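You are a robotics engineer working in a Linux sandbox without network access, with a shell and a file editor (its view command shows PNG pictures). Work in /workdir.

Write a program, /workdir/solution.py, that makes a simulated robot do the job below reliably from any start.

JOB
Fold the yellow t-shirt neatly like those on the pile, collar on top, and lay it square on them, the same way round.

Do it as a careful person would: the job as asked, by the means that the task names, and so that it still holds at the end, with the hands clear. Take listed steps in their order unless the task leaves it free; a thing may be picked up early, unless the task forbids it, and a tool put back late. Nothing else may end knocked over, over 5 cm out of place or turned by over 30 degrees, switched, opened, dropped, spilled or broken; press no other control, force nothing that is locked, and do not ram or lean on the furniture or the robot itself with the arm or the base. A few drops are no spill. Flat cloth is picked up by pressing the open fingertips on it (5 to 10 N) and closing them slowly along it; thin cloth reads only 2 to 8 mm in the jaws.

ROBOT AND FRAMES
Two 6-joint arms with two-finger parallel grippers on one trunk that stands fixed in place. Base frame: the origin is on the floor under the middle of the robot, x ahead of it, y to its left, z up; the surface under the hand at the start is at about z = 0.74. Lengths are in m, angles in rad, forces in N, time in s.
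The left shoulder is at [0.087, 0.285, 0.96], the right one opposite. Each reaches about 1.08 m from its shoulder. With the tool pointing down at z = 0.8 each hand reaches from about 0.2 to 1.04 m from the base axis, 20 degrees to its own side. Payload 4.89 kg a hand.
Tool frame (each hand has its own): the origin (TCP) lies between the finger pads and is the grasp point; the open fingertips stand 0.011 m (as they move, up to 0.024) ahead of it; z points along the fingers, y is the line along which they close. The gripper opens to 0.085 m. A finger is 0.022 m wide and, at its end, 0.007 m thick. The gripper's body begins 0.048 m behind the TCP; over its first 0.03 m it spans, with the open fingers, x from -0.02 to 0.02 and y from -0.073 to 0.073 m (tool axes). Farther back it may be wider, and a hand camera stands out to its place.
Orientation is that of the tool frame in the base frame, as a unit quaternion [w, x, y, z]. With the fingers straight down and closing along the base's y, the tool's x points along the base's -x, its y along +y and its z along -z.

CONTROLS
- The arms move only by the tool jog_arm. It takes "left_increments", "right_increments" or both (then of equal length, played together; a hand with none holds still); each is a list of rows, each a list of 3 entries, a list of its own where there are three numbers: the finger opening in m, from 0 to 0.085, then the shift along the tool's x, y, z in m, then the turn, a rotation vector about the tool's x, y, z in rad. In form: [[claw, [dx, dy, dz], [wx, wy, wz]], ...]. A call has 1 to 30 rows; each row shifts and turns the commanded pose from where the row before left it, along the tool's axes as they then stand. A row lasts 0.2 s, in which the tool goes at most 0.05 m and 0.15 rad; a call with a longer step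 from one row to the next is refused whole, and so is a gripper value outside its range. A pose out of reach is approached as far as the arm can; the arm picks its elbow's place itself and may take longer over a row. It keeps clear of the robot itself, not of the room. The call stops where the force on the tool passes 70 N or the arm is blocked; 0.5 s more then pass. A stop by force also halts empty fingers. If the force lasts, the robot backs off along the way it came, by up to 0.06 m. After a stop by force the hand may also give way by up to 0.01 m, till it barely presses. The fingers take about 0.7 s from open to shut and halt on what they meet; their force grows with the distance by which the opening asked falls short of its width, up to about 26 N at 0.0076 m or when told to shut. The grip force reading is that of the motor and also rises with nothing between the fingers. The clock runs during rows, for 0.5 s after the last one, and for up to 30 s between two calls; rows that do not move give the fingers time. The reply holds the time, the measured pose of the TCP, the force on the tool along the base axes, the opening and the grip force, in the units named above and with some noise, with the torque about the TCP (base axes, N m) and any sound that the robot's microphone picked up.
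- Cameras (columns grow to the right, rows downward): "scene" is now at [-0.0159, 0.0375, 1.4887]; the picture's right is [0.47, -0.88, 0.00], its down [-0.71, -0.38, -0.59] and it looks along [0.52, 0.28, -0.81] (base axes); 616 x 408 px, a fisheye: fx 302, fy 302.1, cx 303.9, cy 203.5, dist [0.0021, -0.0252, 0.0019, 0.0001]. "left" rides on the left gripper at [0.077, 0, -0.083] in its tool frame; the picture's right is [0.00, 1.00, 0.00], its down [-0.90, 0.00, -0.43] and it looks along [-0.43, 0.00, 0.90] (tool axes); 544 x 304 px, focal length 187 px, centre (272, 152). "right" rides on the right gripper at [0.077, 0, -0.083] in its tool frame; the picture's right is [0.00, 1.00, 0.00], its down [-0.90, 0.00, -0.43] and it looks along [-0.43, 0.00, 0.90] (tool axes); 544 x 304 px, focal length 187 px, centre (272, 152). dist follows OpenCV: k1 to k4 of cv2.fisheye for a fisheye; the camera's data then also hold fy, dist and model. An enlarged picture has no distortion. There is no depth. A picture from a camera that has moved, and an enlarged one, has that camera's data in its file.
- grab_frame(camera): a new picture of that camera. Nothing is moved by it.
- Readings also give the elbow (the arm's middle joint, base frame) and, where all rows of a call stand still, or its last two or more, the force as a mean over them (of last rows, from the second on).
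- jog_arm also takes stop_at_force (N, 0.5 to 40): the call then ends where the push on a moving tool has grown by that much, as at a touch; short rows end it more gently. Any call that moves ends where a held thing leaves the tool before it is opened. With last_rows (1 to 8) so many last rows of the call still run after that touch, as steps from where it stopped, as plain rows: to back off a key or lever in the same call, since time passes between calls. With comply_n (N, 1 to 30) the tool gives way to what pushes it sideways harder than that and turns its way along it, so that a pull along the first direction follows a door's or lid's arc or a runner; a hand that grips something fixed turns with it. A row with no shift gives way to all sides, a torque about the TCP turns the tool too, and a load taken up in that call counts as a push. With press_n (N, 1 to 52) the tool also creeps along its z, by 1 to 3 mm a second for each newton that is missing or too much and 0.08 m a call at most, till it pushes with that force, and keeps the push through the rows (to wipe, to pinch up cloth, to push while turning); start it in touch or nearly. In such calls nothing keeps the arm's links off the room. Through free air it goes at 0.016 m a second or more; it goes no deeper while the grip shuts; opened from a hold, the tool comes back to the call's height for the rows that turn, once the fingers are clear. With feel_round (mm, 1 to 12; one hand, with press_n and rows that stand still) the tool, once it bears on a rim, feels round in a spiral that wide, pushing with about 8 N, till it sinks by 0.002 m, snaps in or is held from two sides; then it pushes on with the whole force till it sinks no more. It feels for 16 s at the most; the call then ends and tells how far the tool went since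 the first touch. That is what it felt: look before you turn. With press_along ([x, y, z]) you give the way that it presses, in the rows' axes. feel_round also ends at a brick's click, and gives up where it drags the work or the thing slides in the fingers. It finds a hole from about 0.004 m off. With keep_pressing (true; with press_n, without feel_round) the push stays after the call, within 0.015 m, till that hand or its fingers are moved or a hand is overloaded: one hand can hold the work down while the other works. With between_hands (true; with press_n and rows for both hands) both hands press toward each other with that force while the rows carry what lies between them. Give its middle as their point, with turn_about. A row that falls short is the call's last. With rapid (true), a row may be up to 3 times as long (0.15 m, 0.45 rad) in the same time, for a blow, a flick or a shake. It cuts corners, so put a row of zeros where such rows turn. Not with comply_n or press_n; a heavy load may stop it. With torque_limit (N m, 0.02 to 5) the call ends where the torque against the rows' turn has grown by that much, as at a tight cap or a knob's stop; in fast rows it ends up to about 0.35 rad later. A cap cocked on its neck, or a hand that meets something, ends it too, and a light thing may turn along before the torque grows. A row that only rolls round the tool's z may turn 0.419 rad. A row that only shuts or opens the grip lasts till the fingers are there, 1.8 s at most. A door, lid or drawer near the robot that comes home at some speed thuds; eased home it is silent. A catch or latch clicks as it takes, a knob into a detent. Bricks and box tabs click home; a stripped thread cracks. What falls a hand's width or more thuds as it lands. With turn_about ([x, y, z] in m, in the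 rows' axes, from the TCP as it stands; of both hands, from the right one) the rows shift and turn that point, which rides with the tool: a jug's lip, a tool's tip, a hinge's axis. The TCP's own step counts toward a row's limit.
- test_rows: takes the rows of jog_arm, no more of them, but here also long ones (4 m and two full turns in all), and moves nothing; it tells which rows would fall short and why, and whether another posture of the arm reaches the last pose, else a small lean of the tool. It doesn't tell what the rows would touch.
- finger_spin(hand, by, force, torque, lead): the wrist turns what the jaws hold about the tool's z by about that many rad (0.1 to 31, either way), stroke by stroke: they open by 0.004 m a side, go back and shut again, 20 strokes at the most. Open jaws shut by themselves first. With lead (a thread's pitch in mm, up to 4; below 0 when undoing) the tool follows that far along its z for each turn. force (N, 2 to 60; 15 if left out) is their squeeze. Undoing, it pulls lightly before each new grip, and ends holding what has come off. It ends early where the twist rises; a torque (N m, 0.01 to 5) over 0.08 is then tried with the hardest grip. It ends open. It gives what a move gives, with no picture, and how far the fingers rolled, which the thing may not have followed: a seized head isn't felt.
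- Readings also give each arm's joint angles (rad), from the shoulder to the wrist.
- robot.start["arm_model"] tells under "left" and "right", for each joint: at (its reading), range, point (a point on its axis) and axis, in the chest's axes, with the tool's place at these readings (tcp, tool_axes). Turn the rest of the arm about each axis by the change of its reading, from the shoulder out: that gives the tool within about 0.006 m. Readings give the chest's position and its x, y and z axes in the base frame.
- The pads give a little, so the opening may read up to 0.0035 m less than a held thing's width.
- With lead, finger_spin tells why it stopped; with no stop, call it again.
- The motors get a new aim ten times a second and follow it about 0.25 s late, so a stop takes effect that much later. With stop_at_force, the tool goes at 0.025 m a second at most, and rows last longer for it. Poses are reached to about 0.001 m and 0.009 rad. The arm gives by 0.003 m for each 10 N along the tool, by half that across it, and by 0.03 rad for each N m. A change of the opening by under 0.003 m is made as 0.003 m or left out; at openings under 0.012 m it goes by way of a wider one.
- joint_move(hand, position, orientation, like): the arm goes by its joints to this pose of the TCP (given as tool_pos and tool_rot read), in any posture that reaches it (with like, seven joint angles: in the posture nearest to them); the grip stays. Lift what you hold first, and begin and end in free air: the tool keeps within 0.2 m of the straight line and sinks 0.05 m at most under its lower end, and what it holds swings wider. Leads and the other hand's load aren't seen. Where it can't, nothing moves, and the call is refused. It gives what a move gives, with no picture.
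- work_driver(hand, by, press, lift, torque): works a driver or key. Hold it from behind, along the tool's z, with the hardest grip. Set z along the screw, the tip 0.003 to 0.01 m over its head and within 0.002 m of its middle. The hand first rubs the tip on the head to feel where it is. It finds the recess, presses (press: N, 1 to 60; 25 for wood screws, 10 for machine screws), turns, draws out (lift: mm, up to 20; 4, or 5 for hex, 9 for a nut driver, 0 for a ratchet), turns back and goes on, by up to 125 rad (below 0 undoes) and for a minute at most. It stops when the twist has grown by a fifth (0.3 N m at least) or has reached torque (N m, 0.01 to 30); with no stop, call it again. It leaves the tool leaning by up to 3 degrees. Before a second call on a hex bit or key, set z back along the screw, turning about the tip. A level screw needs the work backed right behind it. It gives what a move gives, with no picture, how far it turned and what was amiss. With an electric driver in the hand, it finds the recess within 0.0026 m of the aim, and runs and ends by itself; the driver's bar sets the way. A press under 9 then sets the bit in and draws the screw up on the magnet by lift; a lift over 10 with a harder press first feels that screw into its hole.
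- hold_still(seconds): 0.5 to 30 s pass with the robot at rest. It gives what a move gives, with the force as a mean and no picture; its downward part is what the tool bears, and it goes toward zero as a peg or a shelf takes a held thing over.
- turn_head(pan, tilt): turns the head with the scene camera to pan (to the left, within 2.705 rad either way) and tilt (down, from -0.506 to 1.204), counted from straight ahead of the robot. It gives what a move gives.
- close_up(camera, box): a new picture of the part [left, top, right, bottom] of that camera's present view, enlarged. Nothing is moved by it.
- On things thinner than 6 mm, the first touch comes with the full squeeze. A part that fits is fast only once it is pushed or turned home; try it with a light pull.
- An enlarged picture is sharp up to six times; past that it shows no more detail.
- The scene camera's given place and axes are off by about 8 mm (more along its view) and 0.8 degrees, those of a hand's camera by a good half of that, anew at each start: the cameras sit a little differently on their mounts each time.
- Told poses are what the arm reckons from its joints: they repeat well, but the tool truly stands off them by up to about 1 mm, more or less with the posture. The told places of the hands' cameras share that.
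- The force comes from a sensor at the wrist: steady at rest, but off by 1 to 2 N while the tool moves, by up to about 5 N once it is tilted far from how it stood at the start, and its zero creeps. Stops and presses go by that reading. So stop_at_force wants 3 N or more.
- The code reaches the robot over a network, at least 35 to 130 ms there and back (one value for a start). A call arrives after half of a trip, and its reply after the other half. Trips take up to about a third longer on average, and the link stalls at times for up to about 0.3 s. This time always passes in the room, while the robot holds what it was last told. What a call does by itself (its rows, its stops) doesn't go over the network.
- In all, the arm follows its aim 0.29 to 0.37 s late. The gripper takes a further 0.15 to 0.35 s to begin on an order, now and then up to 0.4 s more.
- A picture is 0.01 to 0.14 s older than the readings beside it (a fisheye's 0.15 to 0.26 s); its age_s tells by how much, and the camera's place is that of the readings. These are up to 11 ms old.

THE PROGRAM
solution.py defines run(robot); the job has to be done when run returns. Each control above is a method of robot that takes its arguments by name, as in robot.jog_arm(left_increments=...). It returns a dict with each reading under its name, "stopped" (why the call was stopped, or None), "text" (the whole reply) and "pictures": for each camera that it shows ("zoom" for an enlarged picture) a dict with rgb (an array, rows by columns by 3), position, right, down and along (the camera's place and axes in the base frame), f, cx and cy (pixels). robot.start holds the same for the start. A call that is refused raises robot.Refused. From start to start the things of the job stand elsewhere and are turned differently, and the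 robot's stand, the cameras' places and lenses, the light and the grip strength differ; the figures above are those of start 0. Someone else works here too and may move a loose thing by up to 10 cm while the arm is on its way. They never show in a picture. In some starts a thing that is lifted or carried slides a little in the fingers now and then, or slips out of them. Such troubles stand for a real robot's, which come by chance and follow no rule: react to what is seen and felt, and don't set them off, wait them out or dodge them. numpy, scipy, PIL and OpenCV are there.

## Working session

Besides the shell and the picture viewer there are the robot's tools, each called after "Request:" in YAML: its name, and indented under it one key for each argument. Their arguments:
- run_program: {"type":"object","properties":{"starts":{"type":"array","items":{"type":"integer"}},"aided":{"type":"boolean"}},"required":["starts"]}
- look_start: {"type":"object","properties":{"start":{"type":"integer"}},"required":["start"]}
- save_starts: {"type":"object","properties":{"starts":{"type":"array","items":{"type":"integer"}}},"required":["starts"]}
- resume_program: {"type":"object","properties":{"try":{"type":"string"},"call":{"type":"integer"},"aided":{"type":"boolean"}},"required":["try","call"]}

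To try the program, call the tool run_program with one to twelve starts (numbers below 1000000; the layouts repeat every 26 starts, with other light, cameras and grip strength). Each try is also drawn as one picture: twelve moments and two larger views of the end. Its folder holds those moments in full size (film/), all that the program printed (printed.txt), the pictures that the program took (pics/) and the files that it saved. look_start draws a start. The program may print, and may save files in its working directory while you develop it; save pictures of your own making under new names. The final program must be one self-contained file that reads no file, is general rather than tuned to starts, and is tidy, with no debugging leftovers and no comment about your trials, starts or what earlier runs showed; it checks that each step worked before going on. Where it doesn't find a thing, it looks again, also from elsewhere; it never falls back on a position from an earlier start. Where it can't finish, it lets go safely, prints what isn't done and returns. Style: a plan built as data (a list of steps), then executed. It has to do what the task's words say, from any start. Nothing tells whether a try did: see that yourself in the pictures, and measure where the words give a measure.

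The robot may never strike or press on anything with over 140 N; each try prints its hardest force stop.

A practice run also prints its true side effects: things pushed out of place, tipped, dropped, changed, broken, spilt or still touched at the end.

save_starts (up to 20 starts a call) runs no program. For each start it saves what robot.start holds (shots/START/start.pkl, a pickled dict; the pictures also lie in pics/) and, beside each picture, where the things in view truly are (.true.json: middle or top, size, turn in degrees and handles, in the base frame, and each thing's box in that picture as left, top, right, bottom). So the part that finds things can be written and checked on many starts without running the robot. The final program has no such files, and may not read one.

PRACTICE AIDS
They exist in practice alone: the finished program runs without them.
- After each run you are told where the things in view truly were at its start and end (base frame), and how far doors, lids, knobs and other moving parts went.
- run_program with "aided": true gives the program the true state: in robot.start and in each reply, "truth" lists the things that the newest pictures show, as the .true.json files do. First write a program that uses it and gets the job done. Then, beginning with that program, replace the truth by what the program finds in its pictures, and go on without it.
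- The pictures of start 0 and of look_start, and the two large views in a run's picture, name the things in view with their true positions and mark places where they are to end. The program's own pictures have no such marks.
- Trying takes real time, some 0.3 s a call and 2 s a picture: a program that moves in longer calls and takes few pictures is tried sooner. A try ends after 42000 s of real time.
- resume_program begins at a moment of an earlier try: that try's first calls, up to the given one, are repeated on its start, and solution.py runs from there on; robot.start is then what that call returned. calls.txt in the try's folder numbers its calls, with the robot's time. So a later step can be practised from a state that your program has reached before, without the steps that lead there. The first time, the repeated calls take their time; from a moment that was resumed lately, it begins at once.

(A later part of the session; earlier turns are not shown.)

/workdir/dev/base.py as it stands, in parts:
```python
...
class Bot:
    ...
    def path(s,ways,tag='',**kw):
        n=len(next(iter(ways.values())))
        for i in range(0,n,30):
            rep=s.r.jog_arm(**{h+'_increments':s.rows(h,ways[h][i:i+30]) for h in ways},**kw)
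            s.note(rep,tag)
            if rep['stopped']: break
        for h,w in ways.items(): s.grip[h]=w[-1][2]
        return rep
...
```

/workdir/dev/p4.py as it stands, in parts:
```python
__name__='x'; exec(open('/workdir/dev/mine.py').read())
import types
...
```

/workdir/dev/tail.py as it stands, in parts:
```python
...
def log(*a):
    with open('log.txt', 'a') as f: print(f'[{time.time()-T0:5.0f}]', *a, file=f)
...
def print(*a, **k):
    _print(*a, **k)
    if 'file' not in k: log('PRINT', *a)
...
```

View /workdir/dev/v.png

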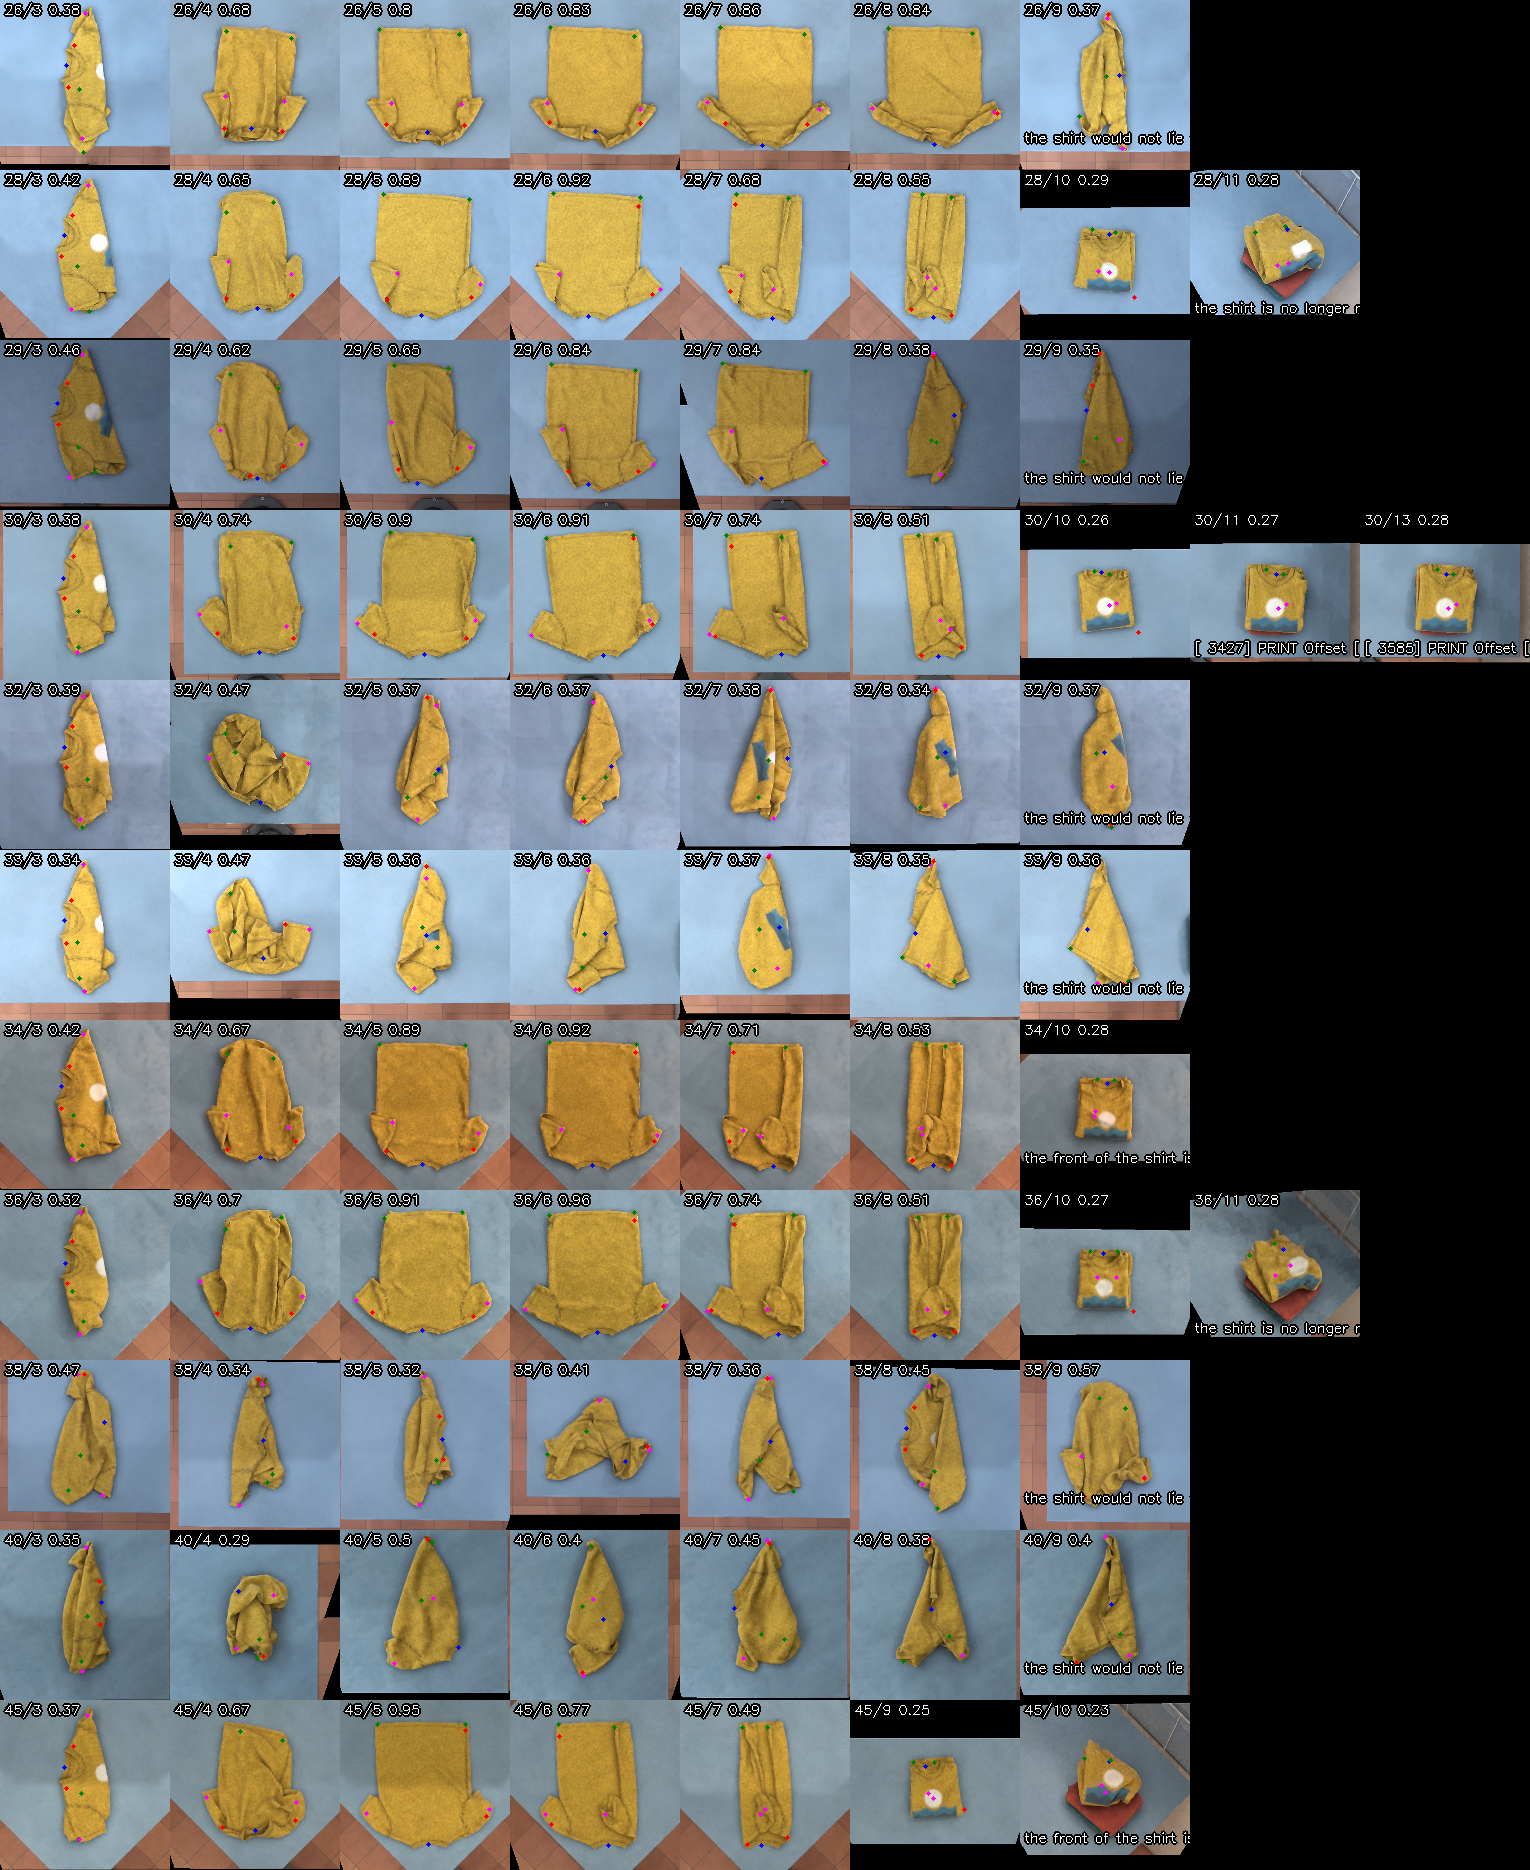

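```bash
cd /workdir; ls dev runs | tr '\n' ' ' | sed 's/[0-9]*_start[0-9]*//g' | tr -s ' '; echo; ls runs | cut -c1-3 | uniq -c | tr '\n' ' '; cat dev/mine.py dev/p1.py; grep -A9 -m1 LAY runs/025_start32/log.txt | cut -c1-220
```

```text
dev: __pycache__ base.py big.py c1.py c2.py c3.py c4.py c5.py cache cal.py draw.py dry.py e1.py e2.py e3.py e4.py e5.py e6.py ed.py folds.py geo.py layouts.pkl lib.py m.py mine.py mock.py o.py p1.py p2.py p3.py p4.py pairs.py rows.py sheet.png sheet.py sheet0.png sheet1.png sheet2.png sheet2.py src_020 src_024 t1.py t10.py t11.py t12.py t13.py t14.py t15.py t2.py t3.py t4.py t5.py t6.py t7.py t8.py t9.py tail.py v.png v1.png vs.py x.py y.py zs.py runs: 
      1 002       1 004       3 005       6 006       6 007      10 008       1 009       1 010      12 011      12 012      12 013       1 014       1 015       1 016      12 017      12 018       2 019      12 020      12 021      12 022      12 023      12 024      12 025 """annotated thumbnails of every look of a run: mine.py run [first last] ; cached in dev/cache"""
exec(open('/workdir/dev/lib.py').read())
import pickle,re
from numpy import array
def looks(run):
    out={}; cur=None
    for l in open(run+'/log.txt'):
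        m=re.match(r'\[ *\d+\] LOOK (\d+)',l)
        if m: cur=int(m.group(1)); out[cur]={'file':glob.glob(f'{run}/look{cur:02d}_*.pkl')[0],'act':None,'note':''}
        elif cur and 'PERFORM' in l and out[cur]['act'] is None: out[cur]['act']=eval(re.sub(r'\s+',' ',l.split('PERFORM')[1]))
        elif cur and 'PRINT' in l: out[cur]['note']+=l.split(':')[-1].strip()[:28]
    return out
def shirt_of(D,half=0.4):
    v=Map(D['pictures'],D['middle'],half,D['args'][1]); cloth=v.yellow
    if True:
        top=largest_patch(v.grown(v.grown(v.blue,0.2),-0.2)); cloth=cloth&v.grown(top|~v.seen,0.02)
    return Shirt(v,largest_patch(cloth))
if __name__=='__main__':
    run=sys.argv[1]; a,b=(int(x) for x in sys.argv[2:4]) if len(sys.argv)>3 else (0,999); ims=[]
    for k,L in looks(run).items():
        if not a<=k<=b: continue
        D=pickle.load(open(L['file'],'rb')); s=shirt_of(D); C=s.collar()
        d=Draw(Map(D['pictures'],D['middle'],0.28),236); t=D['tee']
        if t: d.dot(t['neck'],(0,0,255),2); [d.dot(p,(0,128,0) if j<2 else (255,0,255),2) for j,p in enumerate(t['own_corners'])]
        d.text(f"{k} {t and t['lies_open']}",0)
        if C:
            S=Spread(s,C.frame); d.line([s.outline[C.ends[1]],s.outline[C.ends[-1]]],(255,0,0)); d.text(f"{'up' if C.face_up else 'dn'} {'free %.1f'%S.flaw() if S.drawn_out else ''}",1)
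        for h,p in (L['act'] or {}).items(): d.dot(p[:2],(255,0,0),3)
        if L['note']: d.text(L['note'],13)
        ims.append(d)
    sheet(ims,8)
exec(open('/workdir/dev/lib.py').read())
import re
from numpy import array
rows=[]
for f in sorted(glob.glob('runs/02[1-9]*/log.txt')):
    L=open(f).read().split('\n'); step=''
    for i,l in enumerate(L):
        if 'STEP' in l: step=l.split('STEP')[1][:14]
        if 'PERFORM {' in l:
            try: o=eval(l.split('PERFORM')[1])
            except: continue
            for m in L[i+1:i+8]:
                r=re.findall(r'([lr]):\[(.*?)\] F\[(.*?)\] w(-?[\d.]+)',m)
                if not r: continue
                r={a:(np.array(p.split(),float),np.array(F.split(','),float),float(w)) for a,p,F,w in r}
                if all(r[h[0]][2]<0.018 and r[h[0]][0][2]<0.8 for h in o):
                    for h,p in o.items():
                        c=along(p[3]+np.pi/2); rows.append((f[5:16],step,len(o),abs(p[4:6]@c),abs(p[4:6]@left_of(c)),r[h[0]][1][2],r[h[0]][2],r[h[0]][0][2]))
                    break
R=np.array([r[2:] for r in rows]); print(len(R))
for lo,hi in((0,.03),(.03,.1),(.1,.2),(.2,.3),(.3,.6)):
    for a,b in((-9,1.5),(1.5,3),(3,5),(5,99)):
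        m=(R[:,1]>=lo)&(R[:,1]<hi)&(R[:,3]>=a)&(R[:,3]<b)
        if m.any(): print('lean',lo,'F',a,b,'n',m.sum(),'missed',(R[m,4]<0.001).sum(),'width',np.percentile(R[m,4],[10,50,90]).round(4))
for r in rows:
    if r[6]<0.0013: print(r[:3],np.round(r[3:],3))
[  550] LAY {1: Grip(place=array([0.595, 0.037]), outward=array([-0.226,  0.974]), drop=0.015), -1: Grip(place=array([0.735, 0.017]), outward=array([0.509, 0.861]), drop=0.015)} [0.158 0.987] True
[  550] PERFORM {'left': array([ 0.595,  0.037,  0.76 ,  0.228,  0.197, -0.032,  0.03 ]), 'right': array([ 0.735,  0.017,  0.76 ,  2.607, -0.197,  0.032,  0.03 ])}
[  563]   #22 t=42.8 l:[0.59  0.038 0.892] F[-0.1, 0.2, 0.5] w0.0304 r:[0.74  0.015 0.893] F[-0.3, -0.1, 0.5] w0.0301 
[  647]   #24 t=45.9 l:[0.591 0.037 0.768] F[0.4, -0.9, 5.4] w0.0032 r:[0.74  0.017 0.767] F[-0.5, 0.4, 3.9] w0.002 
[  839]   #25 t=50.6 l:[0.791 0.079 1.218] F[-0.3, 0.1, -0.8] w0.0032 r:[ 0.791 -0.077  1.218] F[0.2, 0.6, -0.3] w0.002 
[  871]   #26 t=51.5 l:[0.791 0.083 1.218] F[0.1, -0.9, -0.3] w0.0032 r:[ 0.792 -0.083  1.217] F[-0.3, 1.5, -0.5] w0.002 
[  902]   #27 t=52.4 l:[0.792 0.089 1.218] F[0.0, -3.2, -0.8] w0.0032 r:[ 0.791 -0.088  1.219] F[0.2, 3.6, -0.4] w0.002 
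[ 1038]   #28 t=58.0 l:[0.367 0.09  0.893] F[0.0, 1.0, -0.5] w0.0252 r:[ 0.366 -0.089  0.895] F[-0.2, 0.2, -0.1] w0.0248 
[ 1047]   #29 t=61.7 l:[ 0.706 -0.     1.113] F[-0.3, -0.2, 0.7] w0.0851 r:[ 0.361 -0.31   1.024] F[0.3, 0.2, -0.2] w0.0248 
[ 1054]   #31 t=63.7 l:[ 0.455 -0.     1.114] F[0.3, 0.1, 0.1] w0.0851 r:[ 0.361 -0.31   1.024] F[-0.1, -0.1, 0.2] w0.0248 
```

```bash
cd /workdir; cat > dev/p5.py <<'E'
"""grip widths of every lay, with the true corners near each grip and what came of it"""
__name__='x'; exec(open('/workdir/dev/mine.py').read())
for run in sorted(glob.glob('runs/'+sys.argv[1]+'_*')):
    if not os.path.exists(run+'/log.txt'): continue
    L=open(run+'/log.txt').read().split('\n'); tee=None; out=None
    for i,l in enumerate(L):
        if '] LOOK' in l:
            k=int(l.split()[3] if l[1]==' ' else l.split()[2]); 
            try: tee=eval(l[l.index('{'):])
            except: tee=None
            if out and tee: print(out,'->',tee['lies_open']); out=None
        if '] LAY' in l and 'PERFORM {' in L[i+1] and tee and tee['lies_open']<0.56:
            o=eval(L[i+1].split('PERFORM')[1])
            for m in L[i+2:i+9]:
                r={a:(np.array(p.split(),float),np.array(F.split(','),float),float(w)) for a,p,F,w in re.findall(r'([lr]):\[(.*?)\] F\[(.*?)\] w(-?[\d.]+)',m)}
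                if r and all(r[h[0]][2]<0.018 and r[h[0]][0][2]<0.8 for h in o):
                    c=np.array(tee['own_corners'])[:,:2]
                    out=f"{run[5:]}/{k} open {tee['lies_open']} "+' '.join(f"w{r[h[0]][2]*1000:.1f}(n{np.linalg.norm(p[:2]-tee['neck'][:2]):.2f} h{np.linalg.norm(c[:2]-p[:2],axis=1).min():.2f})" for h,p in o.items()); break
E
python3 dev/p5.py '02[1-5]'
```

```text
021_start26/3 open 0.38 w3.1(n0.06 h0.07) w2.4(n0.06 h0.19) -> 0.71
021_start27/3 open 0.4 w2.2(n0.06 h0.09) w0.0(n0.06 h0.17) -> 0.4
021_start27/4 open 0.4 w2.5(n0.08 h0.07) w2.2(n0.08 h0.18) -> 0.8
021_start28/3 open 0.4 w2.0(n0.07 h0.16) w2.0(n0.06 h0.08) -> 0.81
021_start36/3 open 0.38 w2.1(n0.06 h0.10) w1.5(n0.06 h0.18) -> 0.67
021_start38/6 open 0.41 w2.0(n0.06 h0.24) w3.6(n0.07 h0.21) -> 0.74
021_start40/7 open 0.35 w3.5(n0.06 h0.07) w3.5(n0.05 h0.14) -> 0.81
021_start41/3 open 0.37 w2.6(n0.07 h0.07) w1.9(n0.06 h0.19) -> 0.42
021_start41/4 open 0.42 w2.6(n0.09 h0.03) w2.6(n0.09 h0.19) -> 0.54
021_start41/7 open 0.4 w2.6(n0.03 h0.18) w3.5(n0.09 h0.07) -> 0.45
021_start45/3 open 0.39 w2.3(n0.06 h0.06) w3.2(n0.06 h0.16) -> 0.63
021_start47/3 open 0.36 w4.0(n0.06 h0.02) w2.0(n0.06 h0.14) -> 0.73
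021_start50/3 open 0.36 w3.1(n0.07 h0.04) w4.1(n0.07 h0.17) -> 0.45
021_start50/4 open 0.45 w4.8(n0.09 h0.05) w4.1(n0.08 h0.21) -> 0.48
021_start50/5 open 0.48 w4.1(n0.10 h0.04) w3.6(n0.10 h0.23) -> 0.51
023_start26/3 open 0.39 w2.4(n0.13 h0.06) w4.3(n0.13 h0.23) -> 0.74
023_start28/3 open 0.36 w2.7(n0.14 h0.22) w2.3(n0.13 h0.11) -> 0.62
023_start29/3 open 0.48 w3.6(n0.15 h0.06) w6.0(n0.15 h0.26) -> 0.79
023_start33/3 open 0.44 w2.2(n0.14 h0.09) w3.6(n0.13 h0.22) -> 0.76
023_start36/3 open 0.41 w2.4(n0.07 h0.09) w3.6(n0.07 h0.19) -> 0.72
023_start38/3 open 0.37 w4.1(n0.17 h0.07) w4.4(n0.17 h0.29) -> 0.59
023_start40/3 open 0.29 w2.8(n0.17 h0.26) w3.5(n0.14 h0.09) -> 0.51
023_start41/3 open 0.43 w2.6(n0.17 h0.09) w4.8(n0.17 h0.27) -> 0.87
023_start45/3 open 0.38 w2.3(n0.08 h0.07) w2.9(n0.07 h0.16) -> 0.68
023_start50/3 open 0.36 w4.1(n0.17 h0.05) w3.6(n0.17 h0.28) -> 0.87
024_start26/3 open 0.39 w2.4(n0.07 h0.07) w0.0(n0.08 h0.18) -> 0.4
024_start26/4 open 0.4 w0.0(n0.03 h0.10) w1.2(n0.12 h0.21) -> 0.41
024_start26/5 open 0.41 w2.9(n0.07 h0.08) w0.0(n0.08 h0.19) -> 0.4
024_start26/7 open 0.43 w3.1(n0.07 h0.12) w0.0(n0.08 h0.22) -> 0.43
024_start26/8 open 0.43 w2.4(n0.03 h0.15) w2.4(n0.12 h0.25) -> 0.66
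024_start27/3 open 0.38 w2.2(n0.08 h0.06) w2.2(n0.07 h0.16) -> 0.67
024_start28/3 open 0.41 w2.0(n0.07 h0.09) w2.0(n0.07 h0.18) -> 0.66
024_start29/3 open 0.36 w3.2(n0.07 h0.17) w4.8(n0.07 h0.09) -> 0.6
024_start31/3 open 0.36 w1.9(n0.07 h0.05) w1.9(n0.07 h0.17) -> 0.64
024_start33/3 open 0.4 w2.5(n0.08 h0.06) w0.0(n0.07 h0.16) -> 0.4
024_start33/4 open 0.4 w1.4(n0.04 h0.08) w0.0(n0.11 h0.20) -> 0.41
024_start33/5 open 0.41 w2.5(n0.08 h0.07) w0.0(n0.07 h0.17) -> 0.41
024_start33/7 open 0.36 w4.0(n0.07 h0.05) w0.0(n0.07 h0.18) -> 0.36
024_start33/8 open 0.36 w2.2(n0.03 h0.09) w0.0(n0.11 h0.22) -> 0.38
024_start38/3 open 0.33 w2.7(n0.08 h0.19) w4.1(n0.07 h0.07) -> 0.46
024_start38/4 open 0.46 w2.4(n0.03 h0.17) w3.6(n0.11 h0.25) -> 0.73
024_start38/8 open 0.32 w4.4(n0.05 h0.17) w3.2(n0.07 h0.08) -> 0.67
024_start40/3 open 0.34 w2.4(n0.08 h0.17) w2.8(n0.07 h0.06) -> 0.47
024_start40/4 open 0.47 w0.0(n0.04 h0.22) w2.4(n0.10 h0.25) -> 0.47
024_start40/5 open 0.47 w2.4(n0.07 h0.25) w2.1(n0.08 h0.22) -> 0.75
024_start41/3 open 0.4 w2.6(n0.07 h0.06) w2.9(n0.07 h0.18) -> 0.66
024_start45/3 open 0.39 w2.3(n0.07 h0.08) w0.0(n0.08 h0.18) -> 0.39
024_start45/4 open 0.39 w2.0(n0.03 h0.11) w0.0(n0.12 h0.21) -> 0.39
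024_start45/5 open 0.39 w4.0(n0.07 h0.09) w0.0(n0.08 h0.19) -> 0.39
024_start45/7 open 0.42 w3.2(n0.07 h0.07) w0.0(n0.08 h0.17) -> 0.42
024_start45/8 open 0.42 w2.0(n0.03 h0.10) w0.0(n0.12 h0.20) -> 0.43
024_start47/3 open 0.4 w2.0(n0.08 h0.06) w2.4(n0.07 h0.17) -> 0.71
024_start50/3 open 0.4 w2.4(n0.07 h0.07) w1.9(n0.08 h0.19) -> 0.73
025_start26/3 open 0.38 w2.4(n0.08 h0.04) w0.0(n0.07 h0.15) -> 0.68
025_start28/3 open 0.42 w2.3(n0.07 h0.06) w2.0(n0.07 h0.18) -> 0.65
025_start29/3 open 0.46 w3.6(n0.07 h0.10) w4.0(n0.08 h0.22) -> 0.62
025_start30/3 open 0.38 w3.6(n0.07 h0.07) w2.3(n0.08 h0.19) -> 0.74
025_start32/3 open 0.39 w3.2(n0.07 h0.08) w2.0(n0.08 h0.19) -> 0.47
025_start33/3 open 0.34 w2.5(n0.08 h0.04) w3.2(n0.07 h0.14) -> 0.47
025_start34/3 open 0.42 w2.4(n0.07 h0.05) w1.6(n0.07 h0.17) -> 0.67
025_start36/3 open 0.32 w2.7(n0.07 h0.03) w3.3(n0.08 h0.17) -> 0.7
025_start38/5 open 0.32 w2.0(n0.08 h0.15) w2.0(n0.07 h0.03) -> 0.41
025_start38/8 open 0.45 w2.4(n0.07 h0.12) w2.4(n0.08 h0.23) -> 0.57
025_start40/3 open 0.35 w1.8(n0.07 h0.13) w0.0(n0.08 h0.05) -> 0.29
025_start45/3 open 0.37 w3.6(n0.07 h0.06) w0.0(n0.08 h0.16) -> 0.67
025_start47/4 open 0.38 w2.0(n0.07 h0.17) w3.6(n0.07 h0.09) -> 0.82
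```

```bash
cd /workdir; for s in 26 45 40 33; do echo == $s; grep -A9 -m1 LAY runs/025_start$s/log.txt | tail -n +2 | cut -c1-200; done; python3 dev/p1.py | tail -42
```

```text
== 26
[  420] PERFORM {'left': array([ 0.697,  0.036,  0.76 ,  0.153,  0.198, -0.027,  0.03 ]), 'right': array([ 0.843,  0.017,  0.76 ,  2.641, -0.093,  0.086,  0.03 ])}
[  435]   #22 t=42.7 l:[0.693 0.036 0.895] F[-0.7, -0.5, 0.6] w0.03 r:[0.843 0.015 0.895] F[0.4, 0.2, 0.8] w0.0295 
[  551]   #24 t=45.5 l:[0.693 0.037 0.768] F[0.0, -1.6, 6.9] w0.0024 r:[0.845 0.015 0.767] F[-0.7, 0.5, 4.4] w0.0 
[  752]   #25 t=49.2 l:[0.693 0.037 0.768] F[0.5, -1.6, 6.3] w0.0024 r:[0.845 0.015 0.769] F[0.1, -0.5, 10.0] w0.0036 
[  988]   #26 t=54.0 l:[0.954 0.083 1.208] F[-1.4, -1.0, 0.4] w0.0019 r:[ 0.953 -0.083  1.212] F[0.5, 1.6, -0.8] w0.0031 
[ 1013]   #27 t=54.9 l:[0.952 0.087 1.212] F[-1.1, -2.2, 0.8] w0.0019 r:[ 0.951 -0.087  1.213] F[0.3, 2.8, -0.8] w0.0031 
[ 1041]   #28 t=55.8 l:[0.952 0.095 1.214] F[-1.3, -5.7, 1.5] w0.0024 r:[ 0.952 -0.095  1.213] F[1.0, 6.3, -1.0] w0.0031 
[ 1199]   #29 t=61.2 l:[0.537 0.088 0.892] F[0.1, 0.1, -0.3] w0.0252 r:[ 0.536 -0.087  0.894] F[-0.2, 0.3, -0.2] w0.0247 
[ 1217]   #30 t=64.9 l:[0.81  0.033 1.106] F[-0.8, -0.4, 0.6] w0.0852 r:[ 0.36  -0.31   1.024] F[0.2, 0.6, 0.3] w0.0247 
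== 45
[  528] PERFORM {'left': array([ 0.664,  0.193,  0.76 ,  0.218,  0.197, -0.035,  0.03 ]), 'right': array([0.806, 0.17 , 0.76 , 1.96 , 0.054, 0.233, 0.03 ])}
[  538]   #22 t=45.0 l:[0.659 0.192 0.893] F[0.8, 0.4, 0.0] w0.0304 r:[ 0.361 -0.311  1.023] F[-0.1, 0.0, -0.1] w0.0851 
[  554]   #23 t=48.8 l:[0.659 0.192 0.893] F[0.8, 0.7, 0.0] w0.0304 r:[0.802 0.166 0.896] F[0.0, 0.6, 0.7] w0.0304 
[  664]   #25 t=52.1 l:[0.661 0.192 0.77 ] F[1.6, -1.7, 9.4] w0.0036 r:[0.806 0.165 0.768] F[-1.4, 0.3, 3.0] w0.0 
[  960]   #26 t=58.7 l:[0.661 0.192 0.77 ] F[2.4, -1.6, 9.4] w0.0036 r:[0.805 0.165 0.769] F[-2.5, 0.3, 8.3] w0.002 
[ 1143]   #27 t=64.6 l:[0.871 0.227 1.212] F[0.8, -0.4, 0.2] w0.0032 r:[0.866 0.068 1.211] F[0.6, 1.4, 0.8] w0.002 
[ 1166]   #28 t=65.4 l:[0.87  0.234 1.218] F[0.8, -2.1, -0.3] w0.0032 r:[0.864 0.061 1.213] F[0.8, 3.5, 0.3] w0.002 
[ 1294]   #29 t=70.7 l:[0.447 0.236 0.893] F[0.8, 0.5, 0.2] w0.0252 r:[0.448 0.068 0.893] F[0.5, 0.3, -0.6] w0.0252 
[ 1304]   #30 t=74.3 l:[0.786 0.15  1.114] F[0.6, -0.2, 0.0] w0.0851 r:[ 0.36  -0.31   1.026] F[-0.1, 0.4, 0.0] w0.0252 
== 40
[  594] PERFORM {'left': array([ 0.725, -0.065,  0.76 , -2.781, -0.2  , -0.006,  0.03 ]), 'right': array([ 0.578, -0.071,  0.76 , -0.216,  0.2  ,  0.006,  0.03 ])}
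[  604]   #22 t=49.4 l:[0.36  0.309 1.025] F[0.2, 0.3, -0.1] w0.0851 r:[ 0.574 -0.071  0.893] F[2.0, 0.2, 0.1] w0.0301 
[  625]   #23 t=54.7 l:[ 0.728 -0.067  0.893] F[-0.5, 0.0, -0.3] w0.0297 r:[ 0.574 -0.071  0.893] F[1.5, 0.4, -0.1] w0.0301 
[  928]   #25 t=61.7 l:[ 0.73  -0.064  0.769] F[-0.7, 0.4, 6.1] w0.0018 r:[ 0.575 -0.07   0.771] F[3.4, 2.2, 11.2] w0.0 
[ 1115]   #26 t=65.7 l:[ 0.73  -0.064  0.769] F[-0.1, 0.7, 5.7] w0.0018 r:[ 0.575 -0.07   0.772] F[1.7, 2.8, 13.0] w0.0046 
[ 1231]   #27 t=69.8 l:[0.367 0.08  1.217] F[0.4, 0.0, 0.2] w0.0 r:[ 0.365 -0.077  1.218] F[0.9, 0.5, -1.7] w0.0038 
[ 1253]   #28 t=70.7 l:[0.365 0.084 1.218] F[0.3, -0.3, 0.5] w0.0 r:[ 0.365 -0.084  1.219] F[0.4, 0.3, -1.1] w0.0038 
[ 1274]   #29 t=71.6 l:[0.365 0.09  1.219] F[0.0, -0.2, 0.5] w0.0 r:[ 0.365 -0.09   1.219] F[0.7, 0.3, -1.2] w0.0038 
[ 1292]   #30 t=72.6 l:[0.366 0.096 1.218] F[0.5, -0.3, 0.5] w0.0 r:[ 0.365 -0.096  1.218] F[0.7, 0.5, -1.4] w0.0038 
== 33
[  566] PERFORM {'left': array([ 0.702,  0.16 ,  0.76 ,  0.223,  0.199, -0.018,  0.03 ]), 'right': array([0.846, 0.145, 0.76 , 0.742, 0.126, 0.251, 0.03 ])}
[  580]   #22 t=45.5 l:[0.362 0.313 1.023] F[-0.1, 0.0, 0.4] w0.0853 r:[ 0.361 -0.309  1.024] F[0.2, 0.0, -0.2] w0.0853 
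[  603]   #23 t=50.5 l:[0.696 0.16  0.891] F[0.1, 0.1, 0.5] w0.0302 r:[0.841 0.139 0.895] F[0.9, -0.8, 0.2] w0.0299 
[  877]   #25 t=57.5 l:[0.698 0.16  0.771] F[1.3, -1.3, 9.5] w0.0025 r:[0.843 0.139 0.769] F[1.7, -0.6, 3.8] w0.0032 
[ 1097]   #26 t=62.4 l:[0.954 0.211 1.216] F[-0.1, -1.5, 0.0] w0.0025 r:[0.949 0.046 1.21 ] F[2.3, 2.8, 0.3] w0.0032 
[ 1129]   #27 t=63.3 l:[0.954 0.215 1.214] F[0.0, -3.5, -0.7] w0.0025 r:[0.949 0.041 1.208] F[2.5, 4.5, 0.6] w0.0032 
[ 1270]   #28 t=68.8 l:[0.538 0.217 0.892] F[0.7, 0.4, 0.5] w0.0256 r:[0.537 0.046 0.894] F[0.9, -0.8, 0.6] w0.0252 
[ 1283]   #29 t=72.5 l:[0.84  0.143 1.112] F[0.4, 0.0, 0.4] w0.0853 r:[ 0.361 -0.311  1.024] F[0.0, -0.2, 0.1] w0.0252 
[ 1289]   #31 t=74.4 l:[0.624 0.131 1.114] F[0.3, 0.0, 0.4] w0.0853 r:[ 0.361 -0.31   1.024] F[0.1, -0.1, 0.1] w0.0252 
lean 0 F -9 1.5 n 27 missed 0 width [0.002 0.003 0.004]
lean 0 F 1.5 3 n 58 missed 0 width [0.002 0.004 0.004]
lean 0 F 3 5 n 96 missed 0 width [0.002 0.003 0.004]
lean 0 F 5 99 n 170 missed 1 width [0.002 0.004 0.004]
lean 0.03 F -9 1.5 n 30 missed 1 width [0.002 0.002 0.004]
lean 0.03 F 1.5 3 n 24 missed 1 width [0.002 0.003 0.004]
lean 0.03 F 3 5 n 31 missed 2 width [0.002 0.003 0.004]
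lean 0.03 F 5 99 n 12 missed 1 width [0.002 0.002 0.004]
lean 0.1 F -9 1.5 n 9 missed 0 width [0.002 0.002 0.003]
lean 0.1 F 1.5 3 n 11 missed 0 width [0.002 0.003 0.004]
lean 0.1 F 3 5 n 4 missed 1 width [0.001 0.004 0.005]
lean 0.1 F 5 99 n 1 missed 0 width [0.002 0.002 0.002]
lean 0.2 F -9 1.5 n 7 missed 4 width [0.    0.    0.004]
lean 0.2 F 1.5 3 n 2 missed 0 width [0.002 0.002 0.002]
lean 0.2 F 3 5 n 1 missed 0 width [0.004 0.004 0.004]
lean 0.2 F 5 99 n 1 missed 0 width [0.002 0.002 0.002]
lean 0.3 F -9 1.5 n 7 missed 6 width [0.    0.    0.001]
lean 0.3 F 1.5 3 n 5 missed 4 width [0.    0.    0.001]
('021_start27', ' spread the sh', 2) [0.088 0.18  0.8   0.    0.768]
('021_start38', ' spread the sh', 2) [ 0.964  0.39  -1.9    0.     0.768]
('024_start26', ' spread the sh', 2) [0.292 0.017 0.6   0.    0.768]
('024_start26', ' spread the sh', 2) [0.055 0.192 2.7   0.    0.768]
('024_start26', ' spread the sh', 2) [0.376 0.086 2.7   0.001 0.771]
('024_start26', ' spread the sh', 2) [0.325 0.017 0.    0.    0.769]
('024_start26', ' spread the sh', 2) [ 0.283  0.029 -0.4    0.     0.768]
('024_start28', ' fold the coll', 2) [0.    0.15  6.    0.    0.769]
('024_start33', ' spread the sh', 2) [0.542 0.105 1.1   0.    0.769]
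('024_start33', ' spread the sh', 2) [0.588 0.29  1.4   0.    0.771]
('024_start33', ' spread the sh', 2) [0.598 0.034 1.7   0.    0.769]
('024_start33', ' spread the sh', 2) [0.595 0.016 1.8   0.    0.768]
('024_start33', ' spread the sh', 2) [0.609 0.339 1.1   0.    0.769]
('024_start33', ' spread the sh', 2) [0.587 0.066 1.3   0.    0.769]
('024_start40', ' spread the sh', 2) [0.05  0.194 3.    0.    0.768]
('024_start45', ' spread the sh', 2) [0.345 0.051 0.7   0.    0.768]
('024_start45', ' spread the sh', 2) [0.401 0.06  2.8   0.    0.77 ]
('024_start45', ' spread the sh', 2) [0.373 0.05  0.5   0.    0.768]
('024_start45', ' spread the sh', 2) [0.26  0.057 0.    0.    0.769]
('024_start45', ' spread the sh', 2) [0.362 0.014 2.    0.    0.768]
('024_start45', ' spread the sh', 2) [0.295 0.057 0.5   0.    0.769]
('025_start26', ' spread the sh', 2) [0.031 0.123 4.4   0.    0.767]
('025_start40', ' spread the sh', 2) [ 0.049  0.194 11.2    0.     0.771]
('025_start45', ' spread the sh', 2) [0.138 0.195 3.    0.    0.768]
```

```bash
cd /workdir; cat dev/big.py; python3 dev/big.py 460 0.25 025/26/3 025/26/4 025/26/6 025/26/8 025/40/3 025/40/4 025/32/3 025/32/4 025/29/3 025/29/4 025/29/5 025/29/7
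```

```text
"""big.py size half run/look ... : looks with grips"""
__name__='x'; exec(open('/workdir/dev/mine.py').read())
size=int(sys.argv[1]); half=float(sys.argv[2]); ims=[]
for a in sys.argv[3:]:
    r,s,k=a.split('/'); run=f'runs/{r}_start{s}'; L=looks(run)[int(k)]; D=pickle.load(open(L['file'],'rb'))
    c=np.mean([p[:2] for p in L['act'].values()],0) if half<0.2 and L['act'] else D['middle']
    d=Draw(Map(D['pictures'],c,half,D['args'][1],0.001),size).text(a,0); t=D['tee']
    if t: d.dot(t['neck'],(0,0,255),2); [d.dot(p,(0,128,0) if j<2 else (255,0,255),2) for j,p in enumerate(t['own_corners'])]
    for h,p in (L['act'] or {}).items():
        f=Frame(p[:2],along(p[3]+np.pi/2))
        for s in(1,-1): d.line(f.place(s*(p[6]/2+np.array([0,0,.007,.007])),np.array([1,-1,-1,1])*.011),(255,0,0),True)
    ims.append(d)
sheet(ims,1900//size)
```

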